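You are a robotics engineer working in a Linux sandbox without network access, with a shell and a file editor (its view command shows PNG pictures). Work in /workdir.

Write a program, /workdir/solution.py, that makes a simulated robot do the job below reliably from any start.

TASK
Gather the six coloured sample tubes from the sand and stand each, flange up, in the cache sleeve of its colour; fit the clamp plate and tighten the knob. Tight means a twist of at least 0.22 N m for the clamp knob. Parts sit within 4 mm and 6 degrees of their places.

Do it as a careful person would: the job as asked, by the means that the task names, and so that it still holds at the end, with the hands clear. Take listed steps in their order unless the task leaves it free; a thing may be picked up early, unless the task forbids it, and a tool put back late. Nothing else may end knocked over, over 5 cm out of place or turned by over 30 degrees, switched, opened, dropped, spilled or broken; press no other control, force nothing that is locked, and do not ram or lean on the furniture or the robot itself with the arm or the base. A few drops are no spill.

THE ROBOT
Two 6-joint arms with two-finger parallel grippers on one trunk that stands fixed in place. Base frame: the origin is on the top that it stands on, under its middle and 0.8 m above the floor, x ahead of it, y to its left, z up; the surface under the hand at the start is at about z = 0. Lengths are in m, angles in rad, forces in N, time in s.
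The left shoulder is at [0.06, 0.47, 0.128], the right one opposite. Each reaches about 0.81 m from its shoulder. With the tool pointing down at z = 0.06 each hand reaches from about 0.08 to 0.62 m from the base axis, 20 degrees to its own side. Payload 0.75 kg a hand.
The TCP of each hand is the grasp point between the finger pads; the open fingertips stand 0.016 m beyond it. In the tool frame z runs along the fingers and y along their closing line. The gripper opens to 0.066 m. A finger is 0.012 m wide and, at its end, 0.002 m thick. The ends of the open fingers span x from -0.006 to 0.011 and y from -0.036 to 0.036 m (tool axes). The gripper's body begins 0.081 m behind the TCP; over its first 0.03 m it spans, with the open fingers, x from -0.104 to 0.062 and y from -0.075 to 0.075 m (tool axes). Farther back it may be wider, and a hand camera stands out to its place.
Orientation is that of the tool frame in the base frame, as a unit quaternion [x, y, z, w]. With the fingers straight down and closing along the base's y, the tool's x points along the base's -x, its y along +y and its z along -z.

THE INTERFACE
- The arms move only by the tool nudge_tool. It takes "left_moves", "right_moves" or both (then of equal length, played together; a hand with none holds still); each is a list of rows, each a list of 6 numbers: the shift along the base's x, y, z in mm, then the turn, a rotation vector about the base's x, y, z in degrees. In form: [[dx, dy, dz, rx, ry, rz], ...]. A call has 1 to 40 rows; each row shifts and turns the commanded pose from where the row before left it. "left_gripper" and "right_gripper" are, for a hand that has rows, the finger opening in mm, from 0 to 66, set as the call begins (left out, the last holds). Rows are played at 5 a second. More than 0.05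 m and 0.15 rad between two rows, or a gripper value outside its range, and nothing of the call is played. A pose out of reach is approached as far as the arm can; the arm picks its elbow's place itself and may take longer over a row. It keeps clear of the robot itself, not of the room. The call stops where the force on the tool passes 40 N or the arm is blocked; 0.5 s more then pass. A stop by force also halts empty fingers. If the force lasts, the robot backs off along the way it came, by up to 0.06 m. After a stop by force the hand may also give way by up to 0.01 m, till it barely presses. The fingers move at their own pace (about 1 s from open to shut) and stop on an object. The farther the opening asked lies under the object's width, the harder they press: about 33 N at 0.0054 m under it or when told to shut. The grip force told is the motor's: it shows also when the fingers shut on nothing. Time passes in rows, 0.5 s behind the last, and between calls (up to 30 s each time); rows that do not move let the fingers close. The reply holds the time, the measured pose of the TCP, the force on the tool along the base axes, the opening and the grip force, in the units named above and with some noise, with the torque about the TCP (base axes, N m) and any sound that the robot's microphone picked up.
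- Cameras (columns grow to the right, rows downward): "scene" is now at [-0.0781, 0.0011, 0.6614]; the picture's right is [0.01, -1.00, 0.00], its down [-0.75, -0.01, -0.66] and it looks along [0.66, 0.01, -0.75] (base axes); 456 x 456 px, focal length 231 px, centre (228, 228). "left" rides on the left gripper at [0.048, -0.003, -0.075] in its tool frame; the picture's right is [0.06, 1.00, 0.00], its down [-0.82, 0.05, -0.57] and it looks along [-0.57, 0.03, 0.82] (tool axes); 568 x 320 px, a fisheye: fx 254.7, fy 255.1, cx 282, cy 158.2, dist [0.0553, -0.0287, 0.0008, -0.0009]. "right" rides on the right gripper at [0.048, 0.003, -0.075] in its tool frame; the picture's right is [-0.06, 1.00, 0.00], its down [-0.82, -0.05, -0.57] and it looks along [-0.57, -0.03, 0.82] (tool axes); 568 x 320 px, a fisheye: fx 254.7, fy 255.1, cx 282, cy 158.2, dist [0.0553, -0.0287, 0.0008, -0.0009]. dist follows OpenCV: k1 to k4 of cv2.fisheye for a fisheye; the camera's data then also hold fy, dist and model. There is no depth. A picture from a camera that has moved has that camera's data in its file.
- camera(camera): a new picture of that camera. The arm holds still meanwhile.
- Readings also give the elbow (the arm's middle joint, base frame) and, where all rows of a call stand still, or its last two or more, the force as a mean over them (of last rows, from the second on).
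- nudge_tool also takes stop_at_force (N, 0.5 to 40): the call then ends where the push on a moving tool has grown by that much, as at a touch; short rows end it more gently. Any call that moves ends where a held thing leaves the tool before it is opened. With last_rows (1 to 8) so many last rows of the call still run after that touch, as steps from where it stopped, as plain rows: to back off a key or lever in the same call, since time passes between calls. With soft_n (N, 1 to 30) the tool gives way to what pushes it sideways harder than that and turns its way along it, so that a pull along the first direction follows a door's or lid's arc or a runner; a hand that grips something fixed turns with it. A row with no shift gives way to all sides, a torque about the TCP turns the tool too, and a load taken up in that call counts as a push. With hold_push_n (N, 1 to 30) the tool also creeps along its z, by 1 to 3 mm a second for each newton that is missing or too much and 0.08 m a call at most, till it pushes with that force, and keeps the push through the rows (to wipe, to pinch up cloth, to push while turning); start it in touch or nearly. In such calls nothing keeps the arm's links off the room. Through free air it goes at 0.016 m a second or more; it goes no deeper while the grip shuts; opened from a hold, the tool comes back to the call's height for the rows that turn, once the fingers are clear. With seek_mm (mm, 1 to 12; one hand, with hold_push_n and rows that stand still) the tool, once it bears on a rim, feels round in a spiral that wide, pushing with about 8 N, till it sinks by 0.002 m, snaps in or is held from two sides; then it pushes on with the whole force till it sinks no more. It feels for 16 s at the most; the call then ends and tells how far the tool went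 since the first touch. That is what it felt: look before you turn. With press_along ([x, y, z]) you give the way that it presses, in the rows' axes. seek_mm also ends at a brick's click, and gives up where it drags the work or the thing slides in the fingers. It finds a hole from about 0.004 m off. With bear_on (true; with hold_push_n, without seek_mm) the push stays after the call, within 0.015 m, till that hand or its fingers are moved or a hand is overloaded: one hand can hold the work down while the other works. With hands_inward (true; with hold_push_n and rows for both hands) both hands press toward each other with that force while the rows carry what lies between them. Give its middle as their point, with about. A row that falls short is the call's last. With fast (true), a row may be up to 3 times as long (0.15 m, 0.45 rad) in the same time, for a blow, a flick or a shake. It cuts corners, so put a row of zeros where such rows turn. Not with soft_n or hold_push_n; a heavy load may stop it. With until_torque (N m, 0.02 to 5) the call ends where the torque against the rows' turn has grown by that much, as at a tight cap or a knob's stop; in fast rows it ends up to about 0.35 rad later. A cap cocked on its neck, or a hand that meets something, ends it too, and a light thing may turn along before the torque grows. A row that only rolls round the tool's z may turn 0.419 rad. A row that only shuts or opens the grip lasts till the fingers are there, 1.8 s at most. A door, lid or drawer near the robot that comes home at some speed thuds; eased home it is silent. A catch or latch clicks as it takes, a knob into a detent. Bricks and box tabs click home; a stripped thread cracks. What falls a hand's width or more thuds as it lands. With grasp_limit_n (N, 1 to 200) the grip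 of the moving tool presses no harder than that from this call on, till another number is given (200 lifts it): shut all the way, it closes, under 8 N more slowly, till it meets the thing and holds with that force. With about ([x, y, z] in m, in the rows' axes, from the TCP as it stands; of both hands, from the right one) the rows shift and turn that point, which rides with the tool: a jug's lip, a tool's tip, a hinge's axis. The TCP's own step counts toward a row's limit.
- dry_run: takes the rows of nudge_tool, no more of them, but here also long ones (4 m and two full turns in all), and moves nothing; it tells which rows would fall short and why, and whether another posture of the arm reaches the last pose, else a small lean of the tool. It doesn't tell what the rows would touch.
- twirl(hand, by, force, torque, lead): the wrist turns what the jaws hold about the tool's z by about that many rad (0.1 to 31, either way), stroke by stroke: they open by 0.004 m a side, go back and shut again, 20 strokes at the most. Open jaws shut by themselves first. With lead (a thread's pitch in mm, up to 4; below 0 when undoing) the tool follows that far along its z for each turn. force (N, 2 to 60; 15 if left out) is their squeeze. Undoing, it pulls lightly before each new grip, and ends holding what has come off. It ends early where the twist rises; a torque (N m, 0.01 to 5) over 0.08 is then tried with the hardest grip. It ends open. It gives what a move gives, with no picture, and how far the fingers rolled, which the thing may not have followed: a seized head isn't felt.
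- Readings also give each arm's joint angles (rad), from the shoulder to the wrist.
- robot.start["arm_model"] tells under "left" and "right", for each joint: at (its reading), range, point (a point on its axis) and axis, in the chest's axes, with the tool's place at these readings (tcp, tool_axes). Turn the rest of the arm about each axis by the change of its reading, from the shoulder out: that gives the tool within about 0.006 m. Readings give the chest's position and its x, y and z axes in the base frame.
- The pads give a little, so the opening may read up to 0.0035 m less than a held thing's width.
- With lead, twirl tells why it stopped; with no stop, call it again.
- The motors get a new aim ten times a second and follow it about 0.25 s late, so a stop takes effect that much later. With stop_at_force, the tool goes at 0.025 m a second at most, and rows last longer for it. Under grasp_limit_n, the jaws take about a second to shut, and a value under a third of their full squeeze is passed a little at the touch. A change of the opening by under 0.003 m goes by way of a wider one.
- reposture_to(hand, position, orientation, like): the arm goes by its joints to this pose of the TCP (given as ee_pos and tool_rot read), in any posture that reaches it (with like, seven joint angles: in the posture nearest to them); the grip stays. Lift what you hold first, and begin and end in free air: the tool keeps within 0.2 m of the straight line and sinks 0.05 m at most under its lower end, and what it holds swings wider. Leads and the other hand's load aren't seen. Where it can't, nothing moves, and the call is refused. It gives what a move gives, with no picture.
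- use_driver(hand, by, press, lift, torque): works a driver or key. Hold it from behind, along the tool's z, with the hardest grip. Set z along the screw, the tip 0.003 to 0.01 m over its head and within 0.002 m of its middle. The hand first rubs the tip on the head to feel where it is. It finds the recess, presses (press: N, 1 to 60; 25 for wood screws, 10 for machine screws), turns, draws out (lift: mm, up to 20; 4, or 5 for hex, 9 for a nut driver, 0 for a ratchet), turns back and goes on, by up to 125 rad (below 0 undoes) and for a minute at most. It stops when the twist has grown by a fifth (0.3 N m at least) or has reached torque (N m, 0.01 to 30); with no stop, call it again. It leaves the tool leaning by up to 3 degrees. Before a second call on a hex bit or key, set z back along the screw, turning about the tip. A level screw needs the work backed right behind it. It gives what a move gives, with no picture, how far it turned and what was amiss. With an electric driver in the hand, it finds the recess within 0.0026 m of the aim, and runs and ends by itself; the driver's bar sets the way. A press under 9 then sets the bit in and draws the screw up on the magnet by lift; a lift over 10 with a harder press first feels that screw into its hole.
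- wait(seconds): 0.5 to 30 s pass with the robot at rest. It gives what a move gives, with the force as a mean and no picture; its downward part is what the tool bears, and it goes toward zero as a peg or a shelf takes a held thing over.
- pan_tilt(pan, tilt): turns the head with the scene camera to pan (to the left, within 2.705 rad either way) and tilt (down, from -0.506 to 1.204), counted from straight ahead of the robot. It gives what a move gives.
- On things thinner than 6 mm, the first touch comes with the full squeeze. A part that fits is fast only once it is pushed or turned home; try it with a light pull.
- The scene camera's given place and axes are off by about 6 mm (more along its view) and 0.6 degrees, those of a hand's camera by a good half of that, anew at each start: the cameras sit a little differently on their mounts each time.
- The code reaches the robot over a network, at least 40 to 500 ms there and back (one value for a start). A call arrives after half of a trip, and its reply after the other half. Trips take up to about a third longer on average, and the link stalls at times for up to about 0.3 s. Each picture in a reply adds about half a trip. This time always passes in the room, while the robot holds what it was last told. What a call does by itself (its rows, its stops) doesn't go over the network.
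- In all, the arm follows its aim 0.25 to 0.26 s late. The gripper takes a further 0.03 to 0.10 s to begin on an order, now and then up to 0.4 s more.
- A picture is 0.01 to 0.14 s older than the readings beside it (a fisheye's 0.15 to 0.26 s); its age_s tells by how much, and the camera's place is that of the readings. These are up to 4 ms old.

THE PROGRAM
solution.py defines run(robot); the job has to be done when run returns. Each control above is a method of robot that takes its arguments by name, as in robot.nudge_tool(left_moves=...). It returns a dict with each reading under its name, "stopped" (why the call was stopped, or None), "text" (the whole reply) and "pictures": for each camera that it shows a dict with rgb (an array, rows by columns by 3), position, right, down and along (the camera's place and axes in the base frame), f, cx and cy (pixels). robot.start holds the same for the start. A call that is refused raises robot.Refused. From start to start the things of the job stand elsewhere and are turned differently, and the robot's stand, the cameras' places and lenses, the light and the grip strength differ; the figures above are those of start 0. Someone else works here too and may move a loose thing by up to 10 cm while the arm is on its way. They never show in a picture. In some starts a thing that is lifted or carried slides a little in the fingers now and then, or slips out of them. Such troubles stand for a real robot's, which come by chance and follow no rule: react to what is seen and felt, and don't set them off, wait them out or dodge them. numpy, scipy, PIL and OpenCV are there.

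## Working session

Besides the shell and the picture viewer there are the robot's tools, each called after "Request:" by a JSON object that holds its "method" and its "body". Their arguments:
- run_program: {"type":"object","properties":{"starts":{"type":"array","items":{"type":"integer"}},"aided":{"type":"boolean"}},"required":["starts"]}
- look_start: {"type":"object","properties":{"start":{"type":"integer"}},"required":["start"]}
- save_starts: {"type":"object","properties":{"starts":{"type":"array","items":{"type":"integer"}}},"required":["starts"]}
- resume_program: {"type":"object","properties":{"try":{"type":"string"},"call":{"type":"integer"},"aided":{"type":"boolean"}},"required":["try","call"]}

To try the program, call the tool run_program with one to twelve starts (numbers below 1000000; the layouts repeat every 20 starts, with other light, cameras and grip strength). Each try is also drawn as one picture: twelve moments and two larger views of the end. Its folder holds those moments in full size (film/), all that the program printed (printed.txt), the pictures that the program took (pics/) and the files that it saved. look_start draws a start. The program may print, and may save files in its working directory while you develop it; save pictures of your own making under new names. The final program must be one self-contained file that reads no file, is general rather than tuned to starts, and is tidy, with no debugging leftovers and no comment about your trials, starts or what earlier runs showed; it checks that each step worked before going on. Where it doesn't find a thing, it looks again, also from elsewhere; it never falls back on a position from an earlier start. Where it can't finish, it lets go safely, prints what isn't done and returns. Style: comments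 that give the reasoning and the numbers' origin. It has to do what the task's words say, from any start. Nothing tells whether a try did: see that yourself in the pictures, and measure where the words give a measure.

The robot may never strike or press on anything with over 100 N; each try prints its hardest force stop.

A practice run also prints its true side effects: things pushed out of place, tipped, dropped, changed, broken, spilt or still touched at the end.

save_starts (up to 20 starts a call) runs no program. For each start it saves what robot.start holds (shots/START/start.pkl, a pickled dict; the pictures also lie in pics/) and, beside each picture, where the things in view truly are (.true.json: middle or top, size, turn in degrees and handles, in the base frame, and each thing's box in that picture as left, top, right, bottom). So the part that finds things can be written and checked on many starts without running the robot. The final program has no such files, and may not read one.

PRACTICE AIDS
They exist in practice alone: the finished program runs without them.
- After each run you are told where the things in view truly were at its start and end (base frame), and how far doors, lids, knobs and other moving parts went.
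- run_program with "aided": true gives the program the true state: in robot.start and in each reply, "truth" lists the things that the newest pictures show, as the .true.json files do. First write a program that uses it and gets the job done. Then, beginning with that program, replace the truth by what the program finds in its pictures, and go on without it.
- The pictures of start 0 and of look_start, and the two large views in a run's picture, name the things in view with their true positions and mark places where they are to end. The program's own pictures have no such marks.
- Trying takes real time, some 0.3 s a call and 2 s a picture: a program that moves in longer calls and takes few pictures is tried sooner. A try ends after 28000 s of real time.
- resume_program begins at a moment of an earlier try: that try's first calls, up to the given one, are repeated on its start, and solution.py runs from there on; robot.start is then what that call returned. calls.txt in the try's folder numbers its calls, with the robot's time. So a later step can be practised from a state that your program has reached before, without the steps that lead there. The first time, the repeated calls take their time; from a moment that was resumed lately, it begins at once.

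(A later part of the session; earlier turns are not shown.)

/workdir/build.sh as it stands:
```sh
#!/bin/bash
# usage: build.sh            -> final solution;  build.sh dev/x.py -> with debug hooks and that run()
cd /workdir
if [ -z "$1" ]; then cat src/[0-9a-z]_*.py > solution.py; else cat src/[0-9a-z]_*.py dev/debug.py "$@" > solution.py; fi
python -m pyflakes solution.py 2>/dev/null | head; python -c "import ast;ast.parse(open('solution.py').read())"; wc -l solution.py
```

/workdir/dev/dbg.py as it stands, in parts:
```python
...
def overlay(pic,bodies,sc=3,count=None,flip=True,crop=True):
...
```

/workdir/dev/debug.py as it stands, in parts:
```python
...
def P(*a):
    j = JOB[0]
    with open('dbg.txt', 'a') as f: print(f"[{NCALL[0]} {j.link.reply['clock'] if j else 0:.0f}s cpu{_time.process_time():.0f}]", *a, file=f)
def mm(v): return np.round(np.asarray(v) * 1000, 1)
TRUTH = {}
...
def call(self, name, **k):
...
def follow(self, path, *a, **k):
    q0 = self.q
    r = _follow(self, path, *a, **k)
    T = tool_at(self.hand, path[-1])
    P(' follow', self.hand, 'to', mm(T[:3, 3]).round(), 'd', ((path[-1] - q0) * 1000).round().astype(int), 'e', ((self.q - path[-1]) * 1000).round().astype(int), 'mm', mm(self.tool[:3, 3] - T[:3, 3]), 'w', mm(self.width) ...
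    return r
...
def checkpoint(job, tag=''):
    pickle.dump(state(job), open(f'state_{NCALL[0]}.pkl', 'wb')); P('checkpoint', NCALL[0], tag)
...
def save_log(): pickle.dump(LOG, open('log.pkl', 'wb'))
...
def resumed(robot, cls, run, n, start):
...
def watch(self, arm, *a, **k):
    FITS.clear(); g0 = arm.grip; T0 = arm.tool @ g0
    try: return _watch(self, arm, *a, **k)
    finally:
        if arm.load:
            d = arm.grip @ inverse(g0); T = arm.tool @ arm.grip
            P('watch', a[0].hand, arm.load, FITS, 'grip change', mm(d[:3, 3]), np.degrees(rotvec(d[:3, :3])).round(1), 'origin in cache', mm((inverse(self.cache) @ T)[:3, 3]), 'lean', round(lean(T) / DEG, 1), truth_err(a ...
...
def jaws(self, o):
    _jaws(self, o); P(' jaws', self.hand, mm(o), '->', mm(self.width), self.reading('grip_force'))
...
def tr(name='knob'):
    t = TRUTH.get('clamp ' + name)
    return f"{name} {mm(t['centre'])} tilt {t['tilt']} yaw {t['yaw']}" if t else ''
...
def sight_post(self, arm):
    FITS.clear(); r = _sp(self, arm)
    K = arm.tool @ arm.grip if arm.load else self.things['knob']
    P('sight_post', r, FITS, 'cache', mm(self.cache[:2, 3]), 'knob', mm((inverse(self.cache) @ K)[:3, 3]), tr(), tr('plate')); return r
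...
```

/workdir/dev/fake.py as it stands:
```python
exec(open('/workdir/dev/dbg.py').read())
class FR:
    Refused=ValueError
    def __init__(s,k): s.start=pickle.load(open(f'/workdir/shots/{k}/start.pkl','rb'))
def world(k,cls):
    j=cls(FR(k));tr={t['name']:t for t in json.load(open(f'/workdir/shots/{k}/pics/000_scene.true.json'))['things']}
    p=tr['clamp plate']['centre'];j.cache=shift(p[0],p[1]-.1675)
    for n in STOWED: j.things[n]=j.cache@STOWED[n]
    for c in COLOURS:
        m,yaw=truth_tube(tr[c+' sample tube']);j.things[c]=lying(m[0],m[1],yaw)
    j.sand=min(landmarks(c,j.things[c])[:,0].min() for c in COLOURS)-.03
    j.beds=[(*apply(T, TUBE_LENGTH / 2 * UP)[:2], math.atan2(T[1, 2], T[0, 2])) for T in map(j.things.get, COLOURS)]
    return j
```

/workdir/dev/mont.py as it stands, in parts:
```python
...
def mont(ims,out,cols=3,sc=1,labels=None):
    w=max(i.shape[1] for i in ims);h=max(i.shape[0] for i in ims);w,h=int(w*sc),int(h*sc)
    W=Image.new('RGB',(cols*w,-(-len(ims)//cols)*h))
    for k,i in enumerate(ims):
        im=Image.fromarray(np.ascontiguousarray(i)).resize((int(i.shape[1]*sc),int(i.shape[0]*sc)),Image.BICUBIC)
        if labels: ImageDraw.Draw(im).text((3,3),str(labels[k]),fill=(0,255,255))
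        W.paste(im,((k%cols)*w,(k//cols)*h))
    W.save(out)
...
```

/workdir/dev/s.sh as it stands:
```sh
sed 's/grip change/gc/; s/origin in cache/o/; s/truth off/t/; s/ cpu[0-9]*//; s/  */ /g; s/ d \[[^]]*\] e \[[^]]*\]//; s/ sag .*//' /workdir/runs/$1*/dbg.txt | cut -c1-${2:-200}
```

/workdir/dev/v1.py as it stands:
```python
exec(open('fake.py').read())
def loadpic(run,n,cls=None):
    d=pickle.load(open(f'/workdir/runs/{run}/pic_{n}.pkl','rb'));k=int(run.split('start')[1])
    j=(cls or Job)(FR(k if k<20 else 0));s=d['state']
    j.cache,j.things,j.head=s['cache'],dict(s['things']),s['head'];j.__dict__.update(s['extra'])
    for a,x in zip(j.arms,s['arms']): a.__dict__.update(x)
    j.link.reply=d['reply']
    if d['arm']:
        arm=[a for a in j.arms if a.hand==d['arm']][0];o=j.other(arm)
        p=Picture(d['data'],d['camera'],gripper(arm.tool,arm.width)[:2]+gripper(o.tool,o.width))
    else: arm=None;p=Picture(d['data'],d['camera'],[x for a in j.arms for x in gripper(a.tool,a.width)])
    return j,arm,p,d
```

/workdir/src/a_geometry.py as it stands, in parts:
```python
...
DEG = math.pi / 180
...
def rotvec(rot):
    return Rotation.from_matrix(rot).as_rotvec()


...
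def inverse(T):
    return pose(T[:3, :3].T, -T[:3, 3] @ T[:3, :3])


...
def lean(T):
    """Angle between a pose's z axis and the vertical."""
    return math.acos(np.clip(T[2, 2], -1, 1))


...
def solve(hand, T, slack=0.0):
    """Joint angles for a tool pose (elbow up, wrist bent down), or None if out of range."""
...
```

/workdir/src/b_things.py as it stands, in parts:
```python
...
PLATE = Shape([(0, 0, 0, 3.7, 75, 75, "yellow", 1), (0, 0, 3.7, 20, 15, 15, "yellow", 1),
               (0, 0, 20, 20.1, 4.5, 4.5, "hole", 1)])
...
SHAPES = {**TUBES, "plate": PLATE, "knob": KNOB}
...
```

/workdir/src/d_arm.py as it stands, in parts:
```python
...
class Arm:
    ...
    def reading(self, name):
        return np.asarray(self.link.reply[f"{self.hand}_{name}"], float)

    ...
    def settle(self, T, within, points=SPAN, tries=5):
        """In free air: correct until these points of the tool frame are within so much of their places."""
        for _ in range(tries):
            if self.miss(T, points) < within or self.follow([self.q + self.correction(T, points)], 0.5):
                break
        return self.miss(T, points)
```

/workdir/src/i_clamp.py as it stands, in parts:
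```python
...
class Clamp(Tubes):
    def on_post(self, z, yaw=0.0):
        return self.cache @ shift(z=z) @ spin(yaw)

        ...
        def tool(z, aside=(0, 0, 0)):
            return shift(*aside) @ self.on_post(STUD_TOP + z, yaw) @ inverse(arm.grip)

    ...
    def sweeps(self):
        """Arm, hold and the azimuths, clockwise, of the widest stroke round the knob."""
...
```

Request:
{"method": "resume_program", "body": {"try": "019_start3", "call": 383, "aided": true}}

```text
start 3: the program ran to its end; ended at 1409 s after 109 calls; force stops 0; side effects: none; picture: runs/020_start3/film.png
truly, at the start (base frame, m): red sample tube middle [0.262, -0.039, 0.016], turned 0.0 degrees; yellow sample tube middle [0.464, -0.33, 0.016], turned 72.0 degrees; green sample tube middle [0.28, 0.184, 0.016], turned -168.0 degrees; blue sample tube middle [0.419, -0.215, 0.016], turned 84.0 degrees; orange sample tube middle [0.369, -0.079, 0.016], turned 36.0 degrees; purple sample tube middle [0.456, 0.32, 0.016], turned -66.0 degrees; clamp plate middle [0.459, 0.182, 0.054], turned -90.0 degrees; clamp knob middle [0.377, 0.102, 0.042], turned -90.0 degrees; crust crumb middle [0.309, 0.232, 0.004], turned 4.0 degrees; crust crumb middle [0.251, 0.197, 0.004], turned -1.0 degrees; crust crumb middle [0.316, 0.143, 0.004], turned -83.0 degrees; crust crumb middle [0.338, 0.157, 0.004], turned -90.0 degrees; crust crumb middle [0.353, 0.21, 0.004], turned -29.0 degrees; crust crumb middle [0.255, 0.152, 0.003], turned -69.0 degrees; crust crumb middle [0.322, 0.27, 0.003], turned 74.0 degrees; crust crumb middle [0.389, 0.162, 0.003], turned 42.0 degrees
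truly, at the end (base frame, m): red sample tube middle [0.405, 0.026, 0.128], turned 94.0 degrees; yellow sample tube middle [0.489, -0.035, 0.127], turned -159.0 degrees; orange sample tube middle [0.43, -0.028, 0.127], turned -176.0 degrees; purple sample tube middle [0.44, 0.075, 0.127], turned 5.0 degrees; clamp plate middle [0.465, 0.02, 0.235], turned 169.0 degrees; clamp knob middle [0.465, 0.02, 0.257], turned 140.0 degrees; sample cache middle [0.462, 0.076, 0.134], turned -96.0 degrees; tube cap middle [0.284, -0.548, 0.195], turned -80.0 degrees; flat pebble middle [0.479, -0.11, 0.008], turned -107.0 degrees; tube cap middle [0.284, -0.614, 0.195], turned -105.0 degrees; sample tube middle [0.284, -0.548, 0.103], turned -80.0 degrees; crust crumb middle [0.546, -0.175, 0.003], turned 7.0 degrees; crust crumb middle [0.269, -0.163, 0.004], turned -37.0 degrees; blue tube rack middle [0.28, -0.515, 0.019], turned -90.0 degrees; crust crumb middle [0.544, -0.205, 0.003], turned -1.0 degrees; sample tube middle [0.284, -0.614, 0.103], turned -105.0 degrees
```

```bash
cd /workdir && bash dev/s.sh 020 220 | grep -v follow
```

```text
[383 1156s] yaws [ 0. -5. -10. -15. -20. -25. -30. -35. -40. -45. -50. -55. -60. -65. -70. -75. -80. -85. -90. -95.]
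[385 1161s] K 0 -10 hand -8.8 lag 3.71 M [-0.01 0.11 -0.05] F [ 2.9 -5.5 1.1] knob [460. 15. 258.] tilt 0 yaw 81.0 plate 175.0 [0.46, 0.015, 0.235]
[387 1166s] K 0 -20 hand -18.9 lag 3.2 M [0.06 0.08 0.05] F [ 2.2 -4.6 0.7] knob [460. 15. 258.] tilt 0 yaw 81.0 plate 175.0 [0.46, 0.015, 0.235]
[389 1170s] K 0 -30 hand -29.0 lag 2.35 M [0.09 0.12 0.08] F [ 3.1 -5.2 1.1] knob [460. 15. 258.] tilt 0 yaw 81.0 plate 175.0 [0.46, 0.015, 0.235]
[391 1175s] K 0 -40 hand -38.5 lag 1.73 M [0.13 0.05 0.02] F [ 5.4 -6.1 2.3] knob [460. 15. 258.] tilt 0 yaw 81.0 plate 175.0 [0.46, 0.015, 0.235]
[393 1180s] K 0 -50 hand -49.1 lag -0.42 M [-0.07 -0.1 0.02] F [ 1.5 -3.3 -0.7] knob [460. 15. 258.] tilt 0 yaw 81.0 plate 175.0 [0.46, 0.015, 0.235]
[395 1186s] K 0 -60 hand -58.8 lag -1.69 M [ 0.08 0.09 -0.01] F [ 1.6 -1.7 -0.3] knob [460. 15. 258.] tilt 0 yaw 81.0 plate 175.0 [0.46, 0.015, 0.235]
[397 1190s] K 0 -70 hand -68.5 lag -2.47 M [-0.1 -0.07 -0.01] F [-4.8 5.1 -3.6] knob [460. 15. 258.] tilt 0 yaw 81.0 plate 175.0 [0.46, 0.015, 0.235]
[399 1195s] K 0 -80 hand -78.5 lag -3.1 M [-0.05 -0.08 0.03] F [-3.3 2. -2.7] knob [460. 15. 258.] tilt 0 yaw 81.0 plate 175.0 [0.46, 0.015, 0.235]
[401 1200s] K 0 -90 hand -88.7 lag -3.71 M [-0.02 -0.05 0. ] F [-3.6 1.5 -2.1] knob [460. 15. 258.] tilt 0 yaw 81.0 plate 175.0 [0.46, 0.015, 0.235]
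[402 1200s] jaws left 58.0 -> 57.7 0.0
[404 1206s] sight_post True [([0.7, 0.83, 0.0], [134.0, 93.0, 0.0])] cache [453.5 15. ] knob [ -0. 0. 245.7] knob [460. 15. 258.] tilt 0 yaw 81.0 plate [460. 15. 235.] tilt 0 yaw 175.0
[404 1206s] checkpoint 404 
[405 1207s] jaws left 0 -> 38.6 23.7
[407 1212s] K 1 -10 hand -9.1 lag 3.56 M [ 0.17 -0.08 0.11] F [-3.1 3.3 0. ] knob [460. 15. 258.] tilt 0 yaw 71.0 plate 175.0 [0.46, 0.015, 0.235]
[409 1216s] K 1 -20 hand -19.0 lag 3.16 M [0.18 0.15 0.19] F [-0.6 -2.4 5. ] knob [460. 15. 258.] tilt 0 yaw 61.0 plate 175.0 [0.46, 0.015, 0.235]
[411 1221s] K 1 -30 hand -28.8 lag 2.7 M [0.16 0.26 0.11] F [-2.7 1.2 3.1] knob [460. 15. 258.] tilt 0 yaw 51.0 plate 175.0 [0.46, 0.015, 0.235]
[413 1226s] K 1 -40 hand -38.7 lag 1.63 M [0.12 0.44 0.02] F [-0.6 -0.2 3.2] knob [460. 15. 258.] tilt 0 yaw 41.0 plate 175.0 [0.46, 0.015, 0.235]
[415 1231s] K 1 -50 hand -49.0 lag -0.22 M [0.08 0.42 0.01] F [0.6 0.2 4.2] knob [460. 15. 258.] tilt 0 yaw 30.0 plate 175.0 [0.46, 0.015, 0.235]
[417 1236s] K 1 -60 hand -59.2 lag -1.99 M [-0.19 0.07 0.11] F [-5.5 2.8 -0.2] knob [459. 15. 258.] tilt 0 yaw 20.0 plate 175.0 [0.46, 0.015, 0.235]
[419 1241s] K 1 -70 hand -69.1 lag -2.95 M [-0.18 0.18 0.05] F [-4.6 4.1 0.7] knob [460. 15. 258.] tilt 0 yaw 10.0 plate 175.0 [0.46, 0.015, 0.235]
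[421 1246s] K 1 -80 hand -79.1 lag -3.57 M [-0.11 0.18 -0.02] F [-5.3 4.6 1.3] knob [460. 15. 258.] tilt 0 yaw 0.0 plate 175.0 [0.46, 0.015, 0.235]
[423 1250s] K 1 -90 hand -89.0 lag -3.95 M [-0.01 0.19 0.06] F [-5.2 4.2 -0.9] knob [460. 15. 258.] tilt 0 yaw -10.0 plate 175.0 [0.46, 0.015, 0.235]
[424 1251s] jaws left 58.0 -> 58.7 0.1
[426 1256s] sight_post True [([0.72, 0.84, 0.0], [142.0, 90.0, 0.0])] cache [454.2 15.4] knob [ -0. 0. 245.2] knob [460. 15. 258.] tilt 0 yaw -10.0 plate [460. 15. 235.] tilt 0 yaw 175.0
[426 1256s] checkpoint 426 
[427 1258s] jaws left 0 -> 38.2 23.8
[429 1262s] K 2 -10 hand -8.9 lag 3.7 M [0.06 0.09 0.14] F [ 3.9 -6.1 3.5] knob [460. 15. 257.] tilt 0 yaw -21.0 plate 175.0 [0.46, 0.015, 0.235]
[431 1267s] K 2 -20 hand -19.1 lag 3.04 M [-0.14 -0.12 0. ] F [-0.6 3.1 -0.5] knob [460. 15. 257.] tilt 0 yaw -31.0 plate 175.0 [0.46, 0.015, 0.235]
[433 1272s] K 2 -30 hand -29.0 lag 2.38 M [-0.07 -0.06 0.04] F [ 0.7 -0.8 0.5] knob [460. 15. 257.] tilt 0 yaw -42.0 plate 175.0 [0.46, 0.015, 0.235]
[435 1276s] K 2 -40 hand -38.7 lag 1.61 M [0.09 0.38 0.02] F [ 2.3 -3.6 4. ] knob [460. 15. 257.] tilt 0 yaw -51.0 plate 175.0 [0.46, 0.015, 0.235]
[437 1282s] K 2 -50 hand -48.9 lag -0.16 M [0.21 0.32 0. ] F [ 1.3 -2.4 3.6] knob [460. 15. 257.] tilt 0 yaw -62.0 plate 175.0 [0.46, 0.015, 0.235]
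[439 1287s] K 2 -60 hand -59.0 lag -1.69 M [-0.26 0.16 -0.04] F [-1.8 2.7 -0.4] knob [460. 15. 257.] tilt 0 yaw -72.0 plate 175.0 [0.46, 0.015, 0.235]
[441 1292s] K 2 -70 hand -69.3 lag -3.04 M [-0.29 0.04 0.05] F [-2.6 0.3 0.1] knob [460. 15. 257.] tilt 0 yaw -82.0 plate 175.0 [0.46, 0.015, 0.235]
[443 1296s] K 2 -80 hand -78.7 lag -3.07 M [-0.2 0.17 0.05] F [-2.8 1.4 0.5] knob [459. 15. 257.] tilt 0 yaw -92.0 plate 175.0 [0.459, 0.015, 0.235]
[445 1300s] K 2 -90 hand -88.9 lag -3.6 M [-0.1 0.11 0.13] F [-2.8 1.3 0.2] knob [460. 15. 257.] tilt 0 yaw -102.0 plate 175.0 [0.46, 0.015, 0.235]
[446 1302s] jaws left 58.0 -> 58.0 0.1
[448 1307s] sight_post True [([0.75, 0.83, 0.0], [127.0, 92.0, 0.0])] cache [453.8 15. ] knob [ -0. -0. 244.9] knob [460. 15. 257.] tilt 0 yaw -102.0 plate [460. 15. 235.] tilt 0 yaw 175.0
[448 1307s] checkpoint 448 
[449 1309s] jaws left 0 -> 38.2 23.3
[451 1314s] K 3 -10 hand -8.9 lag 3.56 M [ 0.12 -0.15 0.05] F [-3. 2.1 0.4] knob [460. 15. 257.] tilt 0 yaw -112.0 plate 175.0 [0.46, 0.015, 0.235]
[453 1318s] K 3 -20 hand -18.7 lag 3.33 M [0. 0.26 0.07] F [ 0.5 -2.6 5.5] knob [460. 15. 257.] tilt 0 yaw -122.0 plate 175.0 [0.46, 0.015, 0.235]
[455 1322s] K 3 -30 hand -28.6 lag 2.65 M [0.06 0.24 0.03] F [-0.3 -0.2 2.1] knob [460. 15. 257.] tilt 0 yaw -132.0 plate 175.0 [0.46, 0.015, 0.235]
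[457 1327s] K 3 -40 hand -38.7 lag 1.46 M [0.11 0.37 0.01] F [ 0.7 -2.5 3.8] knob [460. 15. 257.] tilt 0 yaw -142.0 plate 175.0 [0.46, 0.015, 0.235]
[459 1333s] K 3 -50 hand -48.7 lag -0.12 M [-0.26 0.17 -0.08] F [-0.2 0.2 0.4] knob [460. 15. 257.] tilt 0 yaw -152.0 plate 175.0 [0.46, 0.015, 0.235]
[461 1338s] K 3 -60 hand -58.8 lag -1.78 M [-0.27 0.01 0.07] F [-3.9 3.1 -0.1] knob [460. 15. 257.] tilt 0 yaw -163.0 plate 175.0 [0.46, 0.015, 0.235]
[463 1343s] K 3 -70 hand -68.7 lag -2.69 M [-0.25 0.02 0.13] F [-5. 4. 0.8] knob [460. 15. 257.] tilt 0 yaw -172.0 plate 175.0 [0.46, 0.015, 0.235]
[465 1347s] K 3 -80 hand -79.0 lag -3.65 M [-0.25 -0.07 0.16] F [-6.2 5.5 -0.2] knob [460. 15. 257.] tilt 0 yaw 177.0 plate 175.0 [0.46, 0.015, 0.235]
[467 1352s] K 3 -90 hand -88.3 lag -3.36 M [-0.29 -0.12 0.27] F [-8. 5.9 0.2] knob [460. 15. 257.] tilt 0 yaw 168.0 plate 175.0 [0.46, 0.015, 0.235]
[468 1353s] jaws left 58.0 -> 58.1 0.1
[470 1358s] sight_post True [([0.75, 0.84, 0.0], [119.0, 88.0, 0.0])] cache [454.2 15.5] knob [ -0. 0. 244.3] knob [460. 15. 257.] tilt 0 yaw 168.0 plate [460. 15. 235.] tilt 0 yaw 175.0
[470 1358s] checkpoint 470 
[471 1360s] jaws left 0 -> 38.1 23.5
[473 1364s] K 4 -10 hand -8.3 lag 4.2 M [0. 0.14 0.33] F [-0.2 -2.2 3.9] knob [460. 16. 257.] tilt 0 yaw 159.0 plate 175.0 [0.46, 0.015, 0.235]
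[475 1369s] K 4 -20 hand -17.9 lag 4.2 M [-0.03 0.15 0.39] F [-0.1 -0.9 1.9] knob [464. 18. 257.] tilt 0 yaw 150.0 plate 171.0 [0.464, 0.018, 0.235]
[477 1374s] K 4 -30 hand -28.2 lag 3.13 M [-0.01 0.24 0.31] F [ 3. -4.9 3.7] knob [465. 20. 257.] tilt 0 yaw 143.0 plate 169.0 [0.466, 0.019, 0.235]
[479 1378s] K 4 -40 hand -38.0 lag 2.24 M [0.06 0.28 0.04] F [ 4.3 -4.3 2.5] knob [465. 19. 257.] tilt 0 yaw 143.0 plate 169.0 [0.466, 0.019, 0.235]
[481 1384s] K 4 -50 hand -47.9 lag 0.83 M [-0.14 0.24 -0.05] F [ 7.3 -5.7 2.7] knob [465. 20. 257.] tilt 0 yaw 143.0 plate 169.0 [0.465, 0.019, 0.235]
[483 1389s] K 4 -60 hand -57.9 lag -0.75 M [-0.29 -0.07 0.36] F [ 0.1 -0.2 0.3] knob [465. 20. 257.] tilt 0 yaw 141.0 plate 169.0 [0.465, 0.019, 0.235]
[485 1394s] K 4 -70 hand -68.4 lag -2.31 M [-0.16 0.1 0.23] F [ 1.7 -1.7 -0.1] knob [463. 20. 257.] tilt 0 yaw 141.0 plate 169.0 [0.463, 0.02, 0.235]
[487 1399s] K 4 -80 hand -78.3 lag -2.81 M [-0.04 -0.03 0.24] F [ 2.7 -4. 0.3] knob [461. 21. 258.] tilt 1 yaw 140.0 plate 169.0 [0.462, 0.021, 0.236]
[489 1403s] K 4 -90 hand -88.9 lag -3.74 M [-0.13 -0.14 0.21] F [ 1.2 -5.2 -0.1] knob [459. 22. 258.] tilt 1 yaw 140.0 plate 169.0 [0.46, 0.021, 0.236]
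[490 1404s] jaws left 58.0 -> 57.8 0.1
[492 1409s] sight_post True [([0.71, 0.84, 0.0], [110.0, 94.0, 0.0])] cache [458.8 19.4] knob [ 0. 0. 244.5] knob [465. 20. 257.] tilt 0 yaw 140.0 plate [465. 20. 235.] tilt 0 yaw 169.0
[492 1409s] checkpoint 492 
```

```bash
cd /workdir && for d in runs/01[23]_* runs/011*; do echo $d $(grep "jaws .* 0 ->" $d/dbg.txt | awk '{print $5,$8,$9}' | tr '\n' ';'); done; bash dev/s.sh 020 220 | grep follow | tail -12
cat > dev/x7.py <<'E'
def run(robot):
    j = resumed(robot, Job, '020_start3', 448, 3)
    try:
        arm, hold, yaws = j.sweeps(); z = .245
        def az(T): return math.degrees(math.atan2(T[1, 2], T[0, 2]))
        for k in range(3):
            arm.settle(j.on_post(z, yaws[0]) @ hold, .0015, tries=3)
            arm.jaws(0)
            h = inverse(j.on_post(z, yaws[0])) @ arm.tool
            arm.follow([solve(arm.hand, j.on_post(z - .012, yaws[0]) @ h, .15)], .25, free=False)
            for y in yaws[1::1]:
                arm.follow([solve(arm.hand, j.on_post(z - .012, y) @ h, .15)], .25, free=False)
                M = arm.reading('torque')
                j.link.call('wait', seconds=.5)
                P('K', k, round(y / DEG), 'hand', round(az(arm.tool), 1), 'z', mm(arm.tool[2, 3]), 'lag', round(az(arm.tool) - az(arm.aim), 2) if arm.aim is not None else None, 'Mz', M[2], 'M', arm.reading('torque'), 'F', arm.reading('ft_force'), 'w', mm(arm.width), tr(), 'plate', TRUTH['clamp plate']['yaw'])
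                if abs((TRUTH['clamp plate']['yaw'] + 179 + 180) % 360 - 180) > 20: return
            arm.follow([solve(arm.hand, j.on_post(z, y) @ h, .15)], .25, free=False)
            arm.jaws(.058)
            arm.follow([solve(arm.hand, j.on_post(z, y) @ hold, .15) for y in yaws[::-1]])
            j.sight_post(arm); checkpoint(j)
    finally: save_log()
E
./build.sh dev/x7.py
```

```text
runs/012_start7 left 27.6 32.7;right 27.5 33.0;
runs/012_start8 left 27.0 32.8;right 27.6 32.9;
runs/013_start10 right 28.0 28.9;right 27.5 29.1;right 28.0 29.0;left 27.1 29.0;right 27.5 29.5;left 27.1 28.5;left 27.9 29.2;
runs/013_start11 right 27.9 28.9;left 27.8 29.0;right 27.7 28.9;right 27.2 28.6;right 27.7 29.6;right 27.8 29.2;left 27.3 29.4;left 27.2 28.6;left 27.5 29.1;
runs/013_start3 left 27.2 24.2;right 27.3 24.1;right 27.8 23.7;right 27.0 23.9;right 27.7 23.9;right 27.2 23.8;left 27.3 24.3;left 27.2 23.9;
runs/013_start4 left 27.5 33.2;right 27.8 33.2;left 27.4 33.3;left 27.7 33.2;right 26.9 33.2;right 27.5 32.6;right 27.3 32.5;
runs/011_start6 right 26.6 33.2;right 26.2 33.2;right 26.1 32.8;right 27.0 32.5;right 25.8 33.0;right 27.1 33.2;right 27.1 32.9;right 26.0 32.5;right 26.1 32.3;right 27.2 32.8;right 27.7 33.2;right 26.8 33.0;right 27.0 33.2;right 27.6 32.4;right 27.0 32.8;right 26.5 33.3;right 27.5 32.8;right 27.1 33.0;right 26.1 33.2;right 27.0 32.1;right 26.7 32.7;right 26.1 33.1;right 26.2 33.2;right 27.1 33.2;right 27.8 33.8;right 26.0 33.1;right 27.2 33.4;right 26.3 32.3;
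[466 1350s] follow left to [456. 21. 267.] mm [-1.5 -0.2 2.5] w 38.2 F [-9.3 5.8 0.7] M [-0.32 0.02 0.26]
[469 1358s] follow left to [449. 15. 269.] mm [0.6 0.6 1.7] w 58.1 F [-3.6 7.8 -4.4] M [-0.02 -0.01 -0.05]
[472 1362s] follow left to [450. 17. 269.] mm [0.4 0.3 1.9] w 38.1 F [-1.1 -2.5 4.5] M [0.05 0.14 0.28]
[474 1367s] follow left to [450. 18. 269.] mm [4. 2.7 2.1] w 38.2 F [-0.3 -1.5 2.4] M [-0.06 0.18 0.37]
[476 1372s] follow left to [451. 19. 269.] mm [5. 3.5 2.1] w 38.4 F [ 2.7 -4.4 6.1] M [-0.01 0.33 0.34]
[478 1377s] follow left to [452. 19. 269.] mm [6.4 2.7 1. ] w 38.8 F [ 4. -3.8 3.6] M [ 0. 0.29 -0.02]
[480 1382s] follow left to [452. 20. 269.] mm [6.7 1.6 1.5] w 37.8 F [ 7.9 -6.4 2.2] M [-0.13 0.31 -0.16]
[482 1387s] follow left to [453. 20. 269.] mm [4.9 2.3 2.1] w 37.9 F [-0.1 0.2 -0.6] M [-0.32 -0.11 0.41]
[484 1392s] follow left to [454. 21. 269.] mm [ 3.5 -0.3 2.4] w 38.8 F [ 1. -1.7 0.1] M [-0.2 0.11 0.33]
[486 1397s] follow left to [455. 21. 269.] mm [ 0.8 -2.4 2.8] w 37.2 F [ 1.1 -3.5 -0.7] M [-0.05 -0.03 0.5 ]
[488 1402s] follow left to [456. 21. 269.] mm [-1.8 -5.2 3. ] w 36.3 F [-3.9 -1.1 -0.6] M [-0.2 -0.17 0.37]
[491 1409s] follow left to [450. 15. 269.] mm [-0.1 -0.5 0.7] w 57.8 F [-4.7 9.2 -3.9] M [-0.08 -0.04 -0.03]
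1749 solution.py
```

Request:
{"method": "resume_program", "body": {"try": "020_start3", "call": 448, "aided": true}}

```text
start 3: the program ran to its end; ended at 1558 s after 135 calls; force stops 0; side effects: none; picture: runs/021_start3/film.png
truly, at the start (base frame, m): red sample tube middle [0.262, -0.039, 0.016], turned 0.0 degrees; yellow sample tube middle [0.464, -0.33, 0.016], turned 72.0 degrees; green sample tube middle [0.28, 0.184, 0.016], turned -168.0 degrees; blue sample tube middle [0.419, -0.215, 0.016], turned 84.0 degrees; orange sample tube middle [0.369, -0.079, 0.016], turned 36.0 degrees; purple sample tube middle [0.456, 0.32, 0.016], turned -66.0 degrees; clamp plate middle [0.459, 0.182, 0.054], turned -90.0 degrees; clamp knob middle [0.377, 0.102, 0.042], turned -90.0 degrees; crust crumb middle [0.309, 0.232, 0.004], turned 4.0 degrees; crust crumb middle [0.251, 0.197, 0.004], turned -1.0 degrees; crust crumb middle [0.316, 0.143, 0.004], turned -83.0 degrees; crust crumb middle [0.338, 0.157, 0.004], turned -90.0 degrees; crust crumb middle [0.353, 0.21, 0.004], turned -29.0 degrees; crust crumb middle [0.255, 0.152, 0.003], turned -69.0 degrees; crust crumb middle [0.322, 0.27, 0.003], turned 74.0 degrees; crust crumb middle [0.389, 0.162, 0.003], turned 42.0 degrees
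truly, at the end (base frame, m): red sample tube middle [0.394, 0.022, 0.128], turned 98.0 degrees; yellow sample tube middle [0.481, -0.034, 0.127], turned -155.0 degrees; green sample tube middle [0.514, 0.016, 0.127], turned -22.0 degrees; orange sample tube middle [0.422, -0.031, 0.127], turned -173.0 degrees; purple sample tube middle [0.426, 0.073, 0.127], turned 9.0 degrees; clamp plate middle [0.455, 0.019, 0.235], turned 173.0 degrees; clamp knob middle [0.454, 0.019, 0.257], turned 141.0 degrees; sample cache middle [0.447, 0.075, 0.134], turned -93.0 degrees; tube cap middle [0.284, -0.548, 0.195], turned -80.0 degrees; flat pebble middle [0.479, -0.11, 0.008], turned -107.0 degrees; tube cap middle [0.284, -0.614, 0.195], turned -105.0 degrees; sample tube middle [0.284, -0.548, 0.103], turned -80.0 degrees; crust crumb middle [0.269, -0.163, 0.004], turned -37.0 degrees; blue tube rack middle [0.28, -0.515, 0.019], turned -90.0 degrees; sample tube middle [0.284, -0.614, 0.103], turned -105.0 degrees; crust crumb middle [0.488, 0.268, 0.003], turned 49.0 degrees
```

```bash
cd /workdir && bash dev/s.sh 021 220 | grep -v follow
```

```text
[449 1309s] jaws left 0 -> 38.0 24.1
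[452 1315s] K 0 -5 hand -4.2 z 268.5 lag 3.58 Mz 0.09 M [0.17 0.04 0.12] F [-0.9 -0.5 6.2] w 38.0 knob [460. 15. 257.] tilt 0 yaw -108.0 plate 175.0
[454 1318s] K 0 -10 hand -9.2 z 268.0 lag 3.39 Mz 0.16 M [0.1 0.1 0.04] F [ 0.1 -4.3 7.6] w 38.0 knob [460. 15. 257.] tilt 0 yaw -113.0 plate 175.0
[456 1322s] K 0 -15 hand -14.3 z 269.0 lag 3.1 Mz -0.01 M [-0.05 -0.16 0.01] F [-2.8 5.6 1.2] w 38.0 knob [460. 15. 257.] tilt 0 yaw -118.0 plate 175.0
[458 1325s] K 0 -20 hand -19.0 z 268.2 lag 3.16 Mz 0.18 M [0.03 0.15 0.13] F [-0.6 -0.9 5.8] w 38.0 knob [460. 15. 257.] tilt 0 yaw -123.0 plate 175.0
[460 1329s] K 0 -25 hand -24.1 z 268.5 lag 2.75 Mz 0.13 M [0.03 0.16 0.14] F [-1.1 0.8 6. ] w 38.0 knob [460. 15. 257.] tilt 0 yaw -128.0 plate 175.0
[462 1332s] K 0 -30 hand -29.2 z 268.7 lag 2.27 Mz 0.06 M [0.07 0.26 0.04] F [-0.9 0.1 7.8] w 38.0 knob [460. 15. 257.] tilt 0 yaw -133.0 plate 175.0
[464 1336s] K 0 -35 hand -33.9 z 268.4 lag 2.08 Mz 0.13 M [0.01 0.41 0.08] F [-1.6 -0.3 6.9] w 38.0 knob [460. 15. 257.] tilt 0 yaw -138.0 plate 175.0
[466 1340s] K 0 -40 hand -38.9 z 268.3 lag 1.42 Mz -0.01 M [0.04 0.34 0. ] F [-2.6 2. 4.9] w 38.0 knob [460. 15. 257.] tilt 0 yaw -143.0 plate 175.0
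[468 1344s] K 0 -45 hand -43.8 z 268.1 lag 0.75 Mz 0.07 M [-0.16 0.27 0.08] F [-2. 1. 2.2] w 38.0 knob [460. 15. 257.] tilt 0 yaw -148.0 plate 175.0
[470 1348s] K 0 -50 hand -48.9 z 269.1 lag -0.17 Mz 0.1 M [-0.28 0.08 0.1 ] F [-2. 2. 2.9] w 38.0 knob [460. 15. 257.] tilt 0 yaw -153.0 plate 175.0
[472 1352s] K 0 -55 hand -53.8 z 268.7 lag -0.92 Mz 0.13 M [-0.15 0.21 0.11] F [-1.1 0.9 3.2] w 38.0 knob [460. 15. 257.] tilt 0 yaw -158.0 plate 175.0
[474 1356s] K 0 -60 hand -58.8 z 268.3 lag -1.69 Mz -0.1 M [-0.24 0.24 -0.01] F [-1.9 2. 1.9] w 38.0 knob [460. 15. 257.] tilt 0 yaw -163.0 plate 175.0
[476 1359s] K 0 -65 hand -63.6 z 268.5 lag -2.13 Mz -0.22 M [-0.01 0.61 -0.16] F [0.3 1.1 5.5] w 38.0 knob [460. 15. 257.] tilt 0 yaw -168.0 plate 175.0
[478 1363s] K 0 -70 hand -68.5 z 267.7 lag -2.44 Mz 0.11 M [-0.24 0.13 0.09] F [-5. 3.8 0.9] w 38.0 knob [460. 15. 257.] tilt 0 yaw -173.0 plate 175.0
[480 1366s] K 0 -75 hand -73.8 z 267.6 lag -3.12 Mz 0.05 M [-0.2 0.02 0.12] F [-4.3 5.5 2.9] w 38.0 knob [460. 15. 257.] tilt 0 yaw -178.0 plate 175.0
[482 1370s] K 0 -80 hand -78.4 z 267.9 lag -3.01 Mz 0.15 M [-0.25 -0.02 0.14] F [-6.6 5.3 -0.4] w 38.0 knob [460. 15. 257.] tilt 0 yaw 177.0 plate 175.0
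[484 1374s] K 0 -85 hand -83.1 z 268.6 lag -2.95 Mz 0.22 M [-0.11 0.2 0.17] F [-3. 2.6 2.5] w 38.0 knob [460. 15. 257.] tilt 0 yaw 173.0 plate 175.0
[486 1377s] K 0 -90 hand -88.2 z 268.1 lag -3.22 Mz 0.3 M [-0.27 0.15 0.27] F [-5.4 4.3 1.1] w 38.0 knob [460. 15. 257.] tilt 0 yaw 168.0 plate 175.0
[488 1381s] K 0 -95 hand -92.9 z 267.9 lag -3.03 Mz 0.36 M [-0.24 0.16 0.3 ] F [-8.6 5.3 0.5] w 38.1 knob [460. 15. 257.] tilt 0 yaw 163.0 plate 175.0
[490 1384s] jaws left 58.0 -> 58.1 0.0
[492 1389s] sight_post True [([0.74, 0.83, 0.0], [117.0, 92.0, 0.0])] cache [453.4 14.4] knob [ -0. 0. 244.5] knob [460. 15. 257.] tilt 0 yaw 162.0 plate [460. 15. 235.] tilt 0 yaw 175.0
[492 1389s] checkpoint 492 
[493 1391s] jaws left 0 -> 38.3 24.1
[496 1396s] K 1 -5 hand -4.5 z 268.8 lag 3.36 Mz 0.31 M [0.04 0. 0.3 ] F [-1.4 0. 6.4] w 37.8 knob [460. 15. 257.] tilt 0 yaw 161.0 plate 175.0
[498 1400s] K 1 -10 hand -9.2 z 269.4 lag 3.46 Mz 0.37 M [0.04 0.12 0.36] F [-0.9 -1.6 7.5] w 37.8 knob [460. 15. 257.] tilt 0 yaw 158.0 plate 175.0
[500 1404s] K 1 -15 hand -14.2 z 268.6 lag 3.25 Mz 0.25 M [-0.17 0.35 0.35] F [ 1.8 -4.7 7.6] w 38.2 knob [460. 15. 257.] tilt 0 yaw 154.0 plate 175.0
[502 1407s] K 1 -20 hand -19.4 z 268.8 lag 2.82 Mz 0.3 M [-0.49 0.03 0.27] F [0.2 1.6 1.3] w 38.1 knob [460. 15. 257.] tilt 0 yaw 151.0 plate 175.0
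[504 1411s] K 1 -25 hand -24.5 z 268.2 lag 2.34 Mz 0.35 M [-0.43 0.04 0.22] F [ 1.7 -1.1 1.4] w 38.7 knob [460. 15. 257.] tilt 0 yaw 150.0 plate 175.0
[506 1414s] K 1 -30 hand -29.5 z 269.4 lag 1.92 Mz 0.19 M [-0.13 0.13 0.22] F [ 6. -7.3 4.6] w 38.3 knob [460. 15. 257.] tilt 0 yaw 150.0 plate 175.0
[508 1418s] K 1 -35 hand -34.3 z 269.0 lag 1.66 Mz 0.03 M [-0.2 0.14 0.05] F [ 6.5 -8. 4.9] w 38.0 knob [458. 16. 257.] tilt 0 yaw 149.0 plate 175.0
[510 1422s] K 1 -40 hand -38.9 z 269.1 lag 1.46 Mz -0.11 M [-0.09 0.13 0.07] F [ 6.1 -8.2 6.3] w 37.2 knob [456. 16. 258.] tilt 1 yaw 149.0 plate 175.0
[512 1426s] K 1 -45 hand -44.1 z 269.2 lag 0.5 Mz 0.28 M [-0.06 0.05 0.22] F [ 4.6 -6.6 4.4] w 37.2 knob [455. 17. 258.] tilt 1 yaw 149.0 plate 175.0
[514 1430s] K 1 -50 hand -49.2 z 270.2 lag -0.46 Mz -0.02 M [-0.27 -0.05 -0.07] F [ 3.2 -3.8 2.5] w 36.3 knob [452. 18. 258.] tilt 2 yaw 149.0 plate 175.0
[516 1434s] K 1 -55 hand -54.1 z 269.8 lag -1.17 Mz -0.27 M [-0.24 0.12 -0.02] F [ 4.5 -6.5 3.5] w 35.7 knob [451. 18. 258.] tilt 2 yaw 149.0 plate 175.0
[518 1438s] K 1 -60 hand -59.1 z 270.2 lag -1.91 Mz 0.2 M [-0.21 0. 0.24] F [-0.3 -3.9 2.5] w 35.6 knob [449. 19. 259.] tilt 3 yaw 148.0 plate 175.0
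[520 1442s] K 1 -65 hand -64.3 z 270.4 lag -2.66 Mz 0.08 M [-0.14 0.04 0.07] F [ 1.7 -5.1 3.5] w 35.2 knob [449. 18. 259.] tilt 2 yaw 148.0 plate 175.0
[522 1445s] K 1 -70 hand -69.4 z 269.5 lag -3.26 Mz -0.05 M [-0.01 0.08 -0.06] F [ 5. -8.7 4.5] w 34.9 knob [449. 18. 259.] tilt 2 yaw 148.0 plate 175.0
[524 1449s] K 1 -75 hand -74.0 z 269.5 lag -3.17 Mz 0.39 M [-0.24 -0.21 0.3 ] F [-0.1 -4.2 2.3] w 35.6 knob [452. 18. 258.] tilt 2 yaw 148.0 plate 175.0
[526 1452s] K 1 -80 hand -78.9 z 268.8 lag -3.42 Mz 0.12 M [-0.16 0.1 0.06] F [ 3.6 -8.8 5.4] w 35.6 knob [454. 18. 258.] tilt 1 yaw 147.0 plate 175.0
[528 1456s] K 1 -85 hand -83.7 z 268.1 lag -3.43 Mz 0.2 M [-0.13 0.13 0.16] F [ 3.9 -6.8 4.1] w 35.4 knob [454. 18. 258.] tilt 1 yaw 147.0 plate 175.0
[530 1459s] K 1 -90 hand -88.9 z 267.5 lag -3.71 Mz 0.24 M [-0.14 0.06 0.21] F [ 2.9 -8.4 4.6] w 35.4 knob [455. 17. 258.] tilt 1 yaw 147.0 plate 175.0
[532 1463s] K 1 -95 hand -93.9 z 267.2 lag -3.83 Mz 0.43 M [-0.14 -0.06 0.37] F [-2.7 -4. 1.3] w 35.5 knob [455. 18. 258.] tilt 1 yaw 147.0 plate 174.0
[534 1466s] jaws left 58.0 -> 58.3 0.1
[536 1471s] sight_post True [([0.77, 0.84, 0.0], [126.0, 94.0, 0.0])] cache [452.7 16.9] knob [ 0. 0. 244.7] knob [459. 17. 257.] tilt 0 yaw 146.0 plate [459. 17. 235.] tilt 0 yaw 174.0
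[536 1471s] checkpoint 536 
[540 1478s] jaws left 0 -> 39.1 23.8
[543 1484s] K 2 -5 hand -3.6 z 266.6 lag 3.57 Mz 0.26 M [-0.15 0. 0.3 ] F [ 2.1 -4.8 3.8] w 39.2 knob [459. 17. 257.] tilt 0 yaw 146.0 plate 174.0
[545 1487s] K 2 -10 hand -8.4 z 265.0 lag 3.56 Mz 0.22 M [-0.06 0.09 0.26] F [ 4.4 -8.2 4.8] w 38.7 knob [459. 17. 257.] tilt 0 yaw 146.0 plate 174.0
[547 1491s] K 2 -15 hand -13.6 z 265.5 lag 3.15 Mz 0.19 M [-0.05 0.09 0.14] F [ 5.5 -6.6 3.7] w 38.0 knob [457. 17. 257.] tilt 0 yaw 146.0 plate 174.0
[549 1494s] K 2 -20 hand -18.6 z 265.8 lag 2.88 Mz 0.13 M [-0.13 -0.03 0.09] F [ 1.9 -2.6 0.8] w 37.9 knob [457. 17. 257.] tilt 0 yaw 146.0 plate 174.0
[551 1498s] K 2 -25 hand -23.7 z 265.8 lag 2.4 Mz 0.3 M [-0.29 0.08 0.37] F [ 2.7 -5.3 1.5] w 38.1 knob [458. 17. 257.] tilt 0 yaw 145.0 plate 174.0
[553 1502s] K 2 -30 hand -28.1 z 265.7 lag 2.58 Mz 0.36 M [-0.43 0.06 0.23] F [ 4.6 -6.3 2.7] w 38.6 knob [457. 17. 257.] tilt 0 yaw 145.0 plate 174.0
[555 1505s] K 2 -35 hand -33.7 z 266.1 lag 1.53 Mz 0.09 M [-0.43 0.19 -0.02] F [ 2.5 -2.4 0.9] w 38.5 knob [454. 18. 258.] tilt 1 yaw 145.0 plate 174.0
[557 1509s] K 2 -40 hand -38.4 z 266.7 lag 1.15 Mz -0.14 M [-0.1 0.14 0.02] F [ 6.7 -10.2 4.9] w 37.9 knob [453. 18. 258.] tilt 1 yaw 145.0 plate 174.0
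[559 1513s] K 2 -45 hand -43.7 z 267.5 lag 0.13 Mz 0.1 M [-0.2 0.19 0.01] F [ 5.1 -7. 3.3] w 37.4 knob [451. 19. 258.] tilt 2 yaw 144.0 plate 174.0
[561 1517s] K 2 -50 hand -48.4 z 267.5 lag -0.45 Mz 0.36 M [-0.27 0. 0.26] F [ 3.9 -9. 2.4] w 37.4 knob [450. 19. 258.] tilt 2 yaw 144.0 plate 174.0
[563 1521s] K 2 -55 hand -53.4 z 268.0 lag -1.31 Mz 0.39 M [-0.14 -0.25 0.27] F [ 3.4 -8.6 2.7] w 36.4 knob [447. 20. 259.] tilt 2 yaw 144.0 plate 174.0
[565 1525s] K 2 -60 hand -58.4 z 267.0 lag -2.15 Mz 0.32 M [-0.28 -0.04 0.21] F [-0.1 -4. 0.1] w 35.9 knob [444. 21. 259.] tilt 3 yaw 144.0 plate 174.0
[567 1529s] K 2 -65 hand -63.7 z 268.0 lag -3.05 Mz 0.2 M [-0.19 -0.06 0.24] F [ 2. -5.4 0.5] w 35.7 knob [445. 21. 259.] tilt 3 yaw 143.0 plate 174.0
[569 1532s] K 2 -70 hand -68.4 z 267.8 lag -3.35 Mz 0.33 M [-0.21 -0.06 0.28] F [-1.7 -3.4 -0.8] w 35.7 knob [446. 20. 259.] tilt 3 yaw 143.0 plate 174.0
[571 1536s] K 2 -75 hand -73.2 z 267.6 lag -3.48 Mz 0.44 M [-0.23 -0.16 0.37] F [-2.6 -3.2 -0.6] w 36.0 knob [447. 20. 259.] tilt 2 yaw 143.0 plate 174.0
[573 1539s] K 2 -80 hand -78.4 z 267.6 lag -4.01 Mz 0.39 M [-0.23 -0.09 0.33] F [ 0.8 -7.6 0.4] w 35.6 knob [448. 20. 258.] tilt 2 yaw 143.0 plate 174.0
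[575 1543s] K 2 -85 hand -83.3 z 267.3 lag -4.21 Mz 0.02 M [-0.16 0.26 -0.12] F [ 4.9 -8.8 2.4] w 35.6 knob [449. 20. 258.] tilt 2 yaw 142.0 plate 174.0
[577 1546s] K 2 -90 hand -88.2 z 267.2 lag -4.29 Mz 0.19 M [-0.21 0.16 0.12] F [-0.7 -5.4 1.4] w 35.7 knob [449. 20. 258.] tilt 2 yaw 142.0 plate 174.0
[579 1550s] K 2 -95 hand -93.2 z 266.9 lag -4.42 Mz 0.22 M [-0.03 0.16 0.19] F [ 3.9 -9.2 3.5] w 35.5 knob [449. 20. 258.] tilt 2 yaw 142.0 plate 173.0
[581 1553s] jaws left 58.0 -> 57.7 0.0
[583 1558s] sight_post True [([0.74, 0.82, 0.0], [143.0, 75.0, 0.0])] cache [448.1 18.4] knob [ 0. 0. 244.9] knob [454. 19. 257.] tilt 0 yaw 141.0 plate [455. 19. 235.] tilt 0 yaw 173.0
[583 1558s] checkpoint 583 
```

```bash
cd /workdir/dev && cat > v9.py <<'E'
exec(open('v1.py').read())
ims=[]
for run,n in (('019_start3',245),('019_start3',247),('016_start3',247),('019_start3',271)):
    j,arm,p,d=loadpic(run,n)
    j.picture=lambda a:p
    g=arm.grip;r=j.watch(arm,arm);dd=arm.grip@inverse(g)
    print(n,r,(dd[:3,3]*1e3).round(1),np.degrees(rotvec(dd[:3,:3])).round(1),lean(arm.tool@arm.grip)/DEG,d['truth']['clamp '+arm.load])
    ims.append(overlay(p,[(SHAPES[arm.load],arm.tool@arm.grip)]+[(PLATE,j.things['plate'])]*(arm.load=='knob'),2,crop=False))
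mont(ims,'/workdir/v/a.png',cols=2)
E
python v9.py
```

```text
245 True [-1.6 -0.1  0. ] [ 0.   0.2 -0.3] 1.0950339231148536 {'name': 'clamp plate', 'centre': [0.459, 0.183, 0.107], 'size': [0.15, 0.15, 0.02], 'yaw': -90.0, 'tilt': 1, 'foot_top_z': [0.095, 0.118]}Traceback (most recent call last):
  File "/workdir/dev/v9.py", line 8, in <module>
    ims.append(overlay(p,[(SHAPES[arm.load],arm.tool@arm.grip)]+[(PLATE,j.things['plate'])]*(arm.load=='knob'),2,crop=False))
                                                                        ~~~~~~~~^^^^^^^^^
KeyError: 'plate'
```

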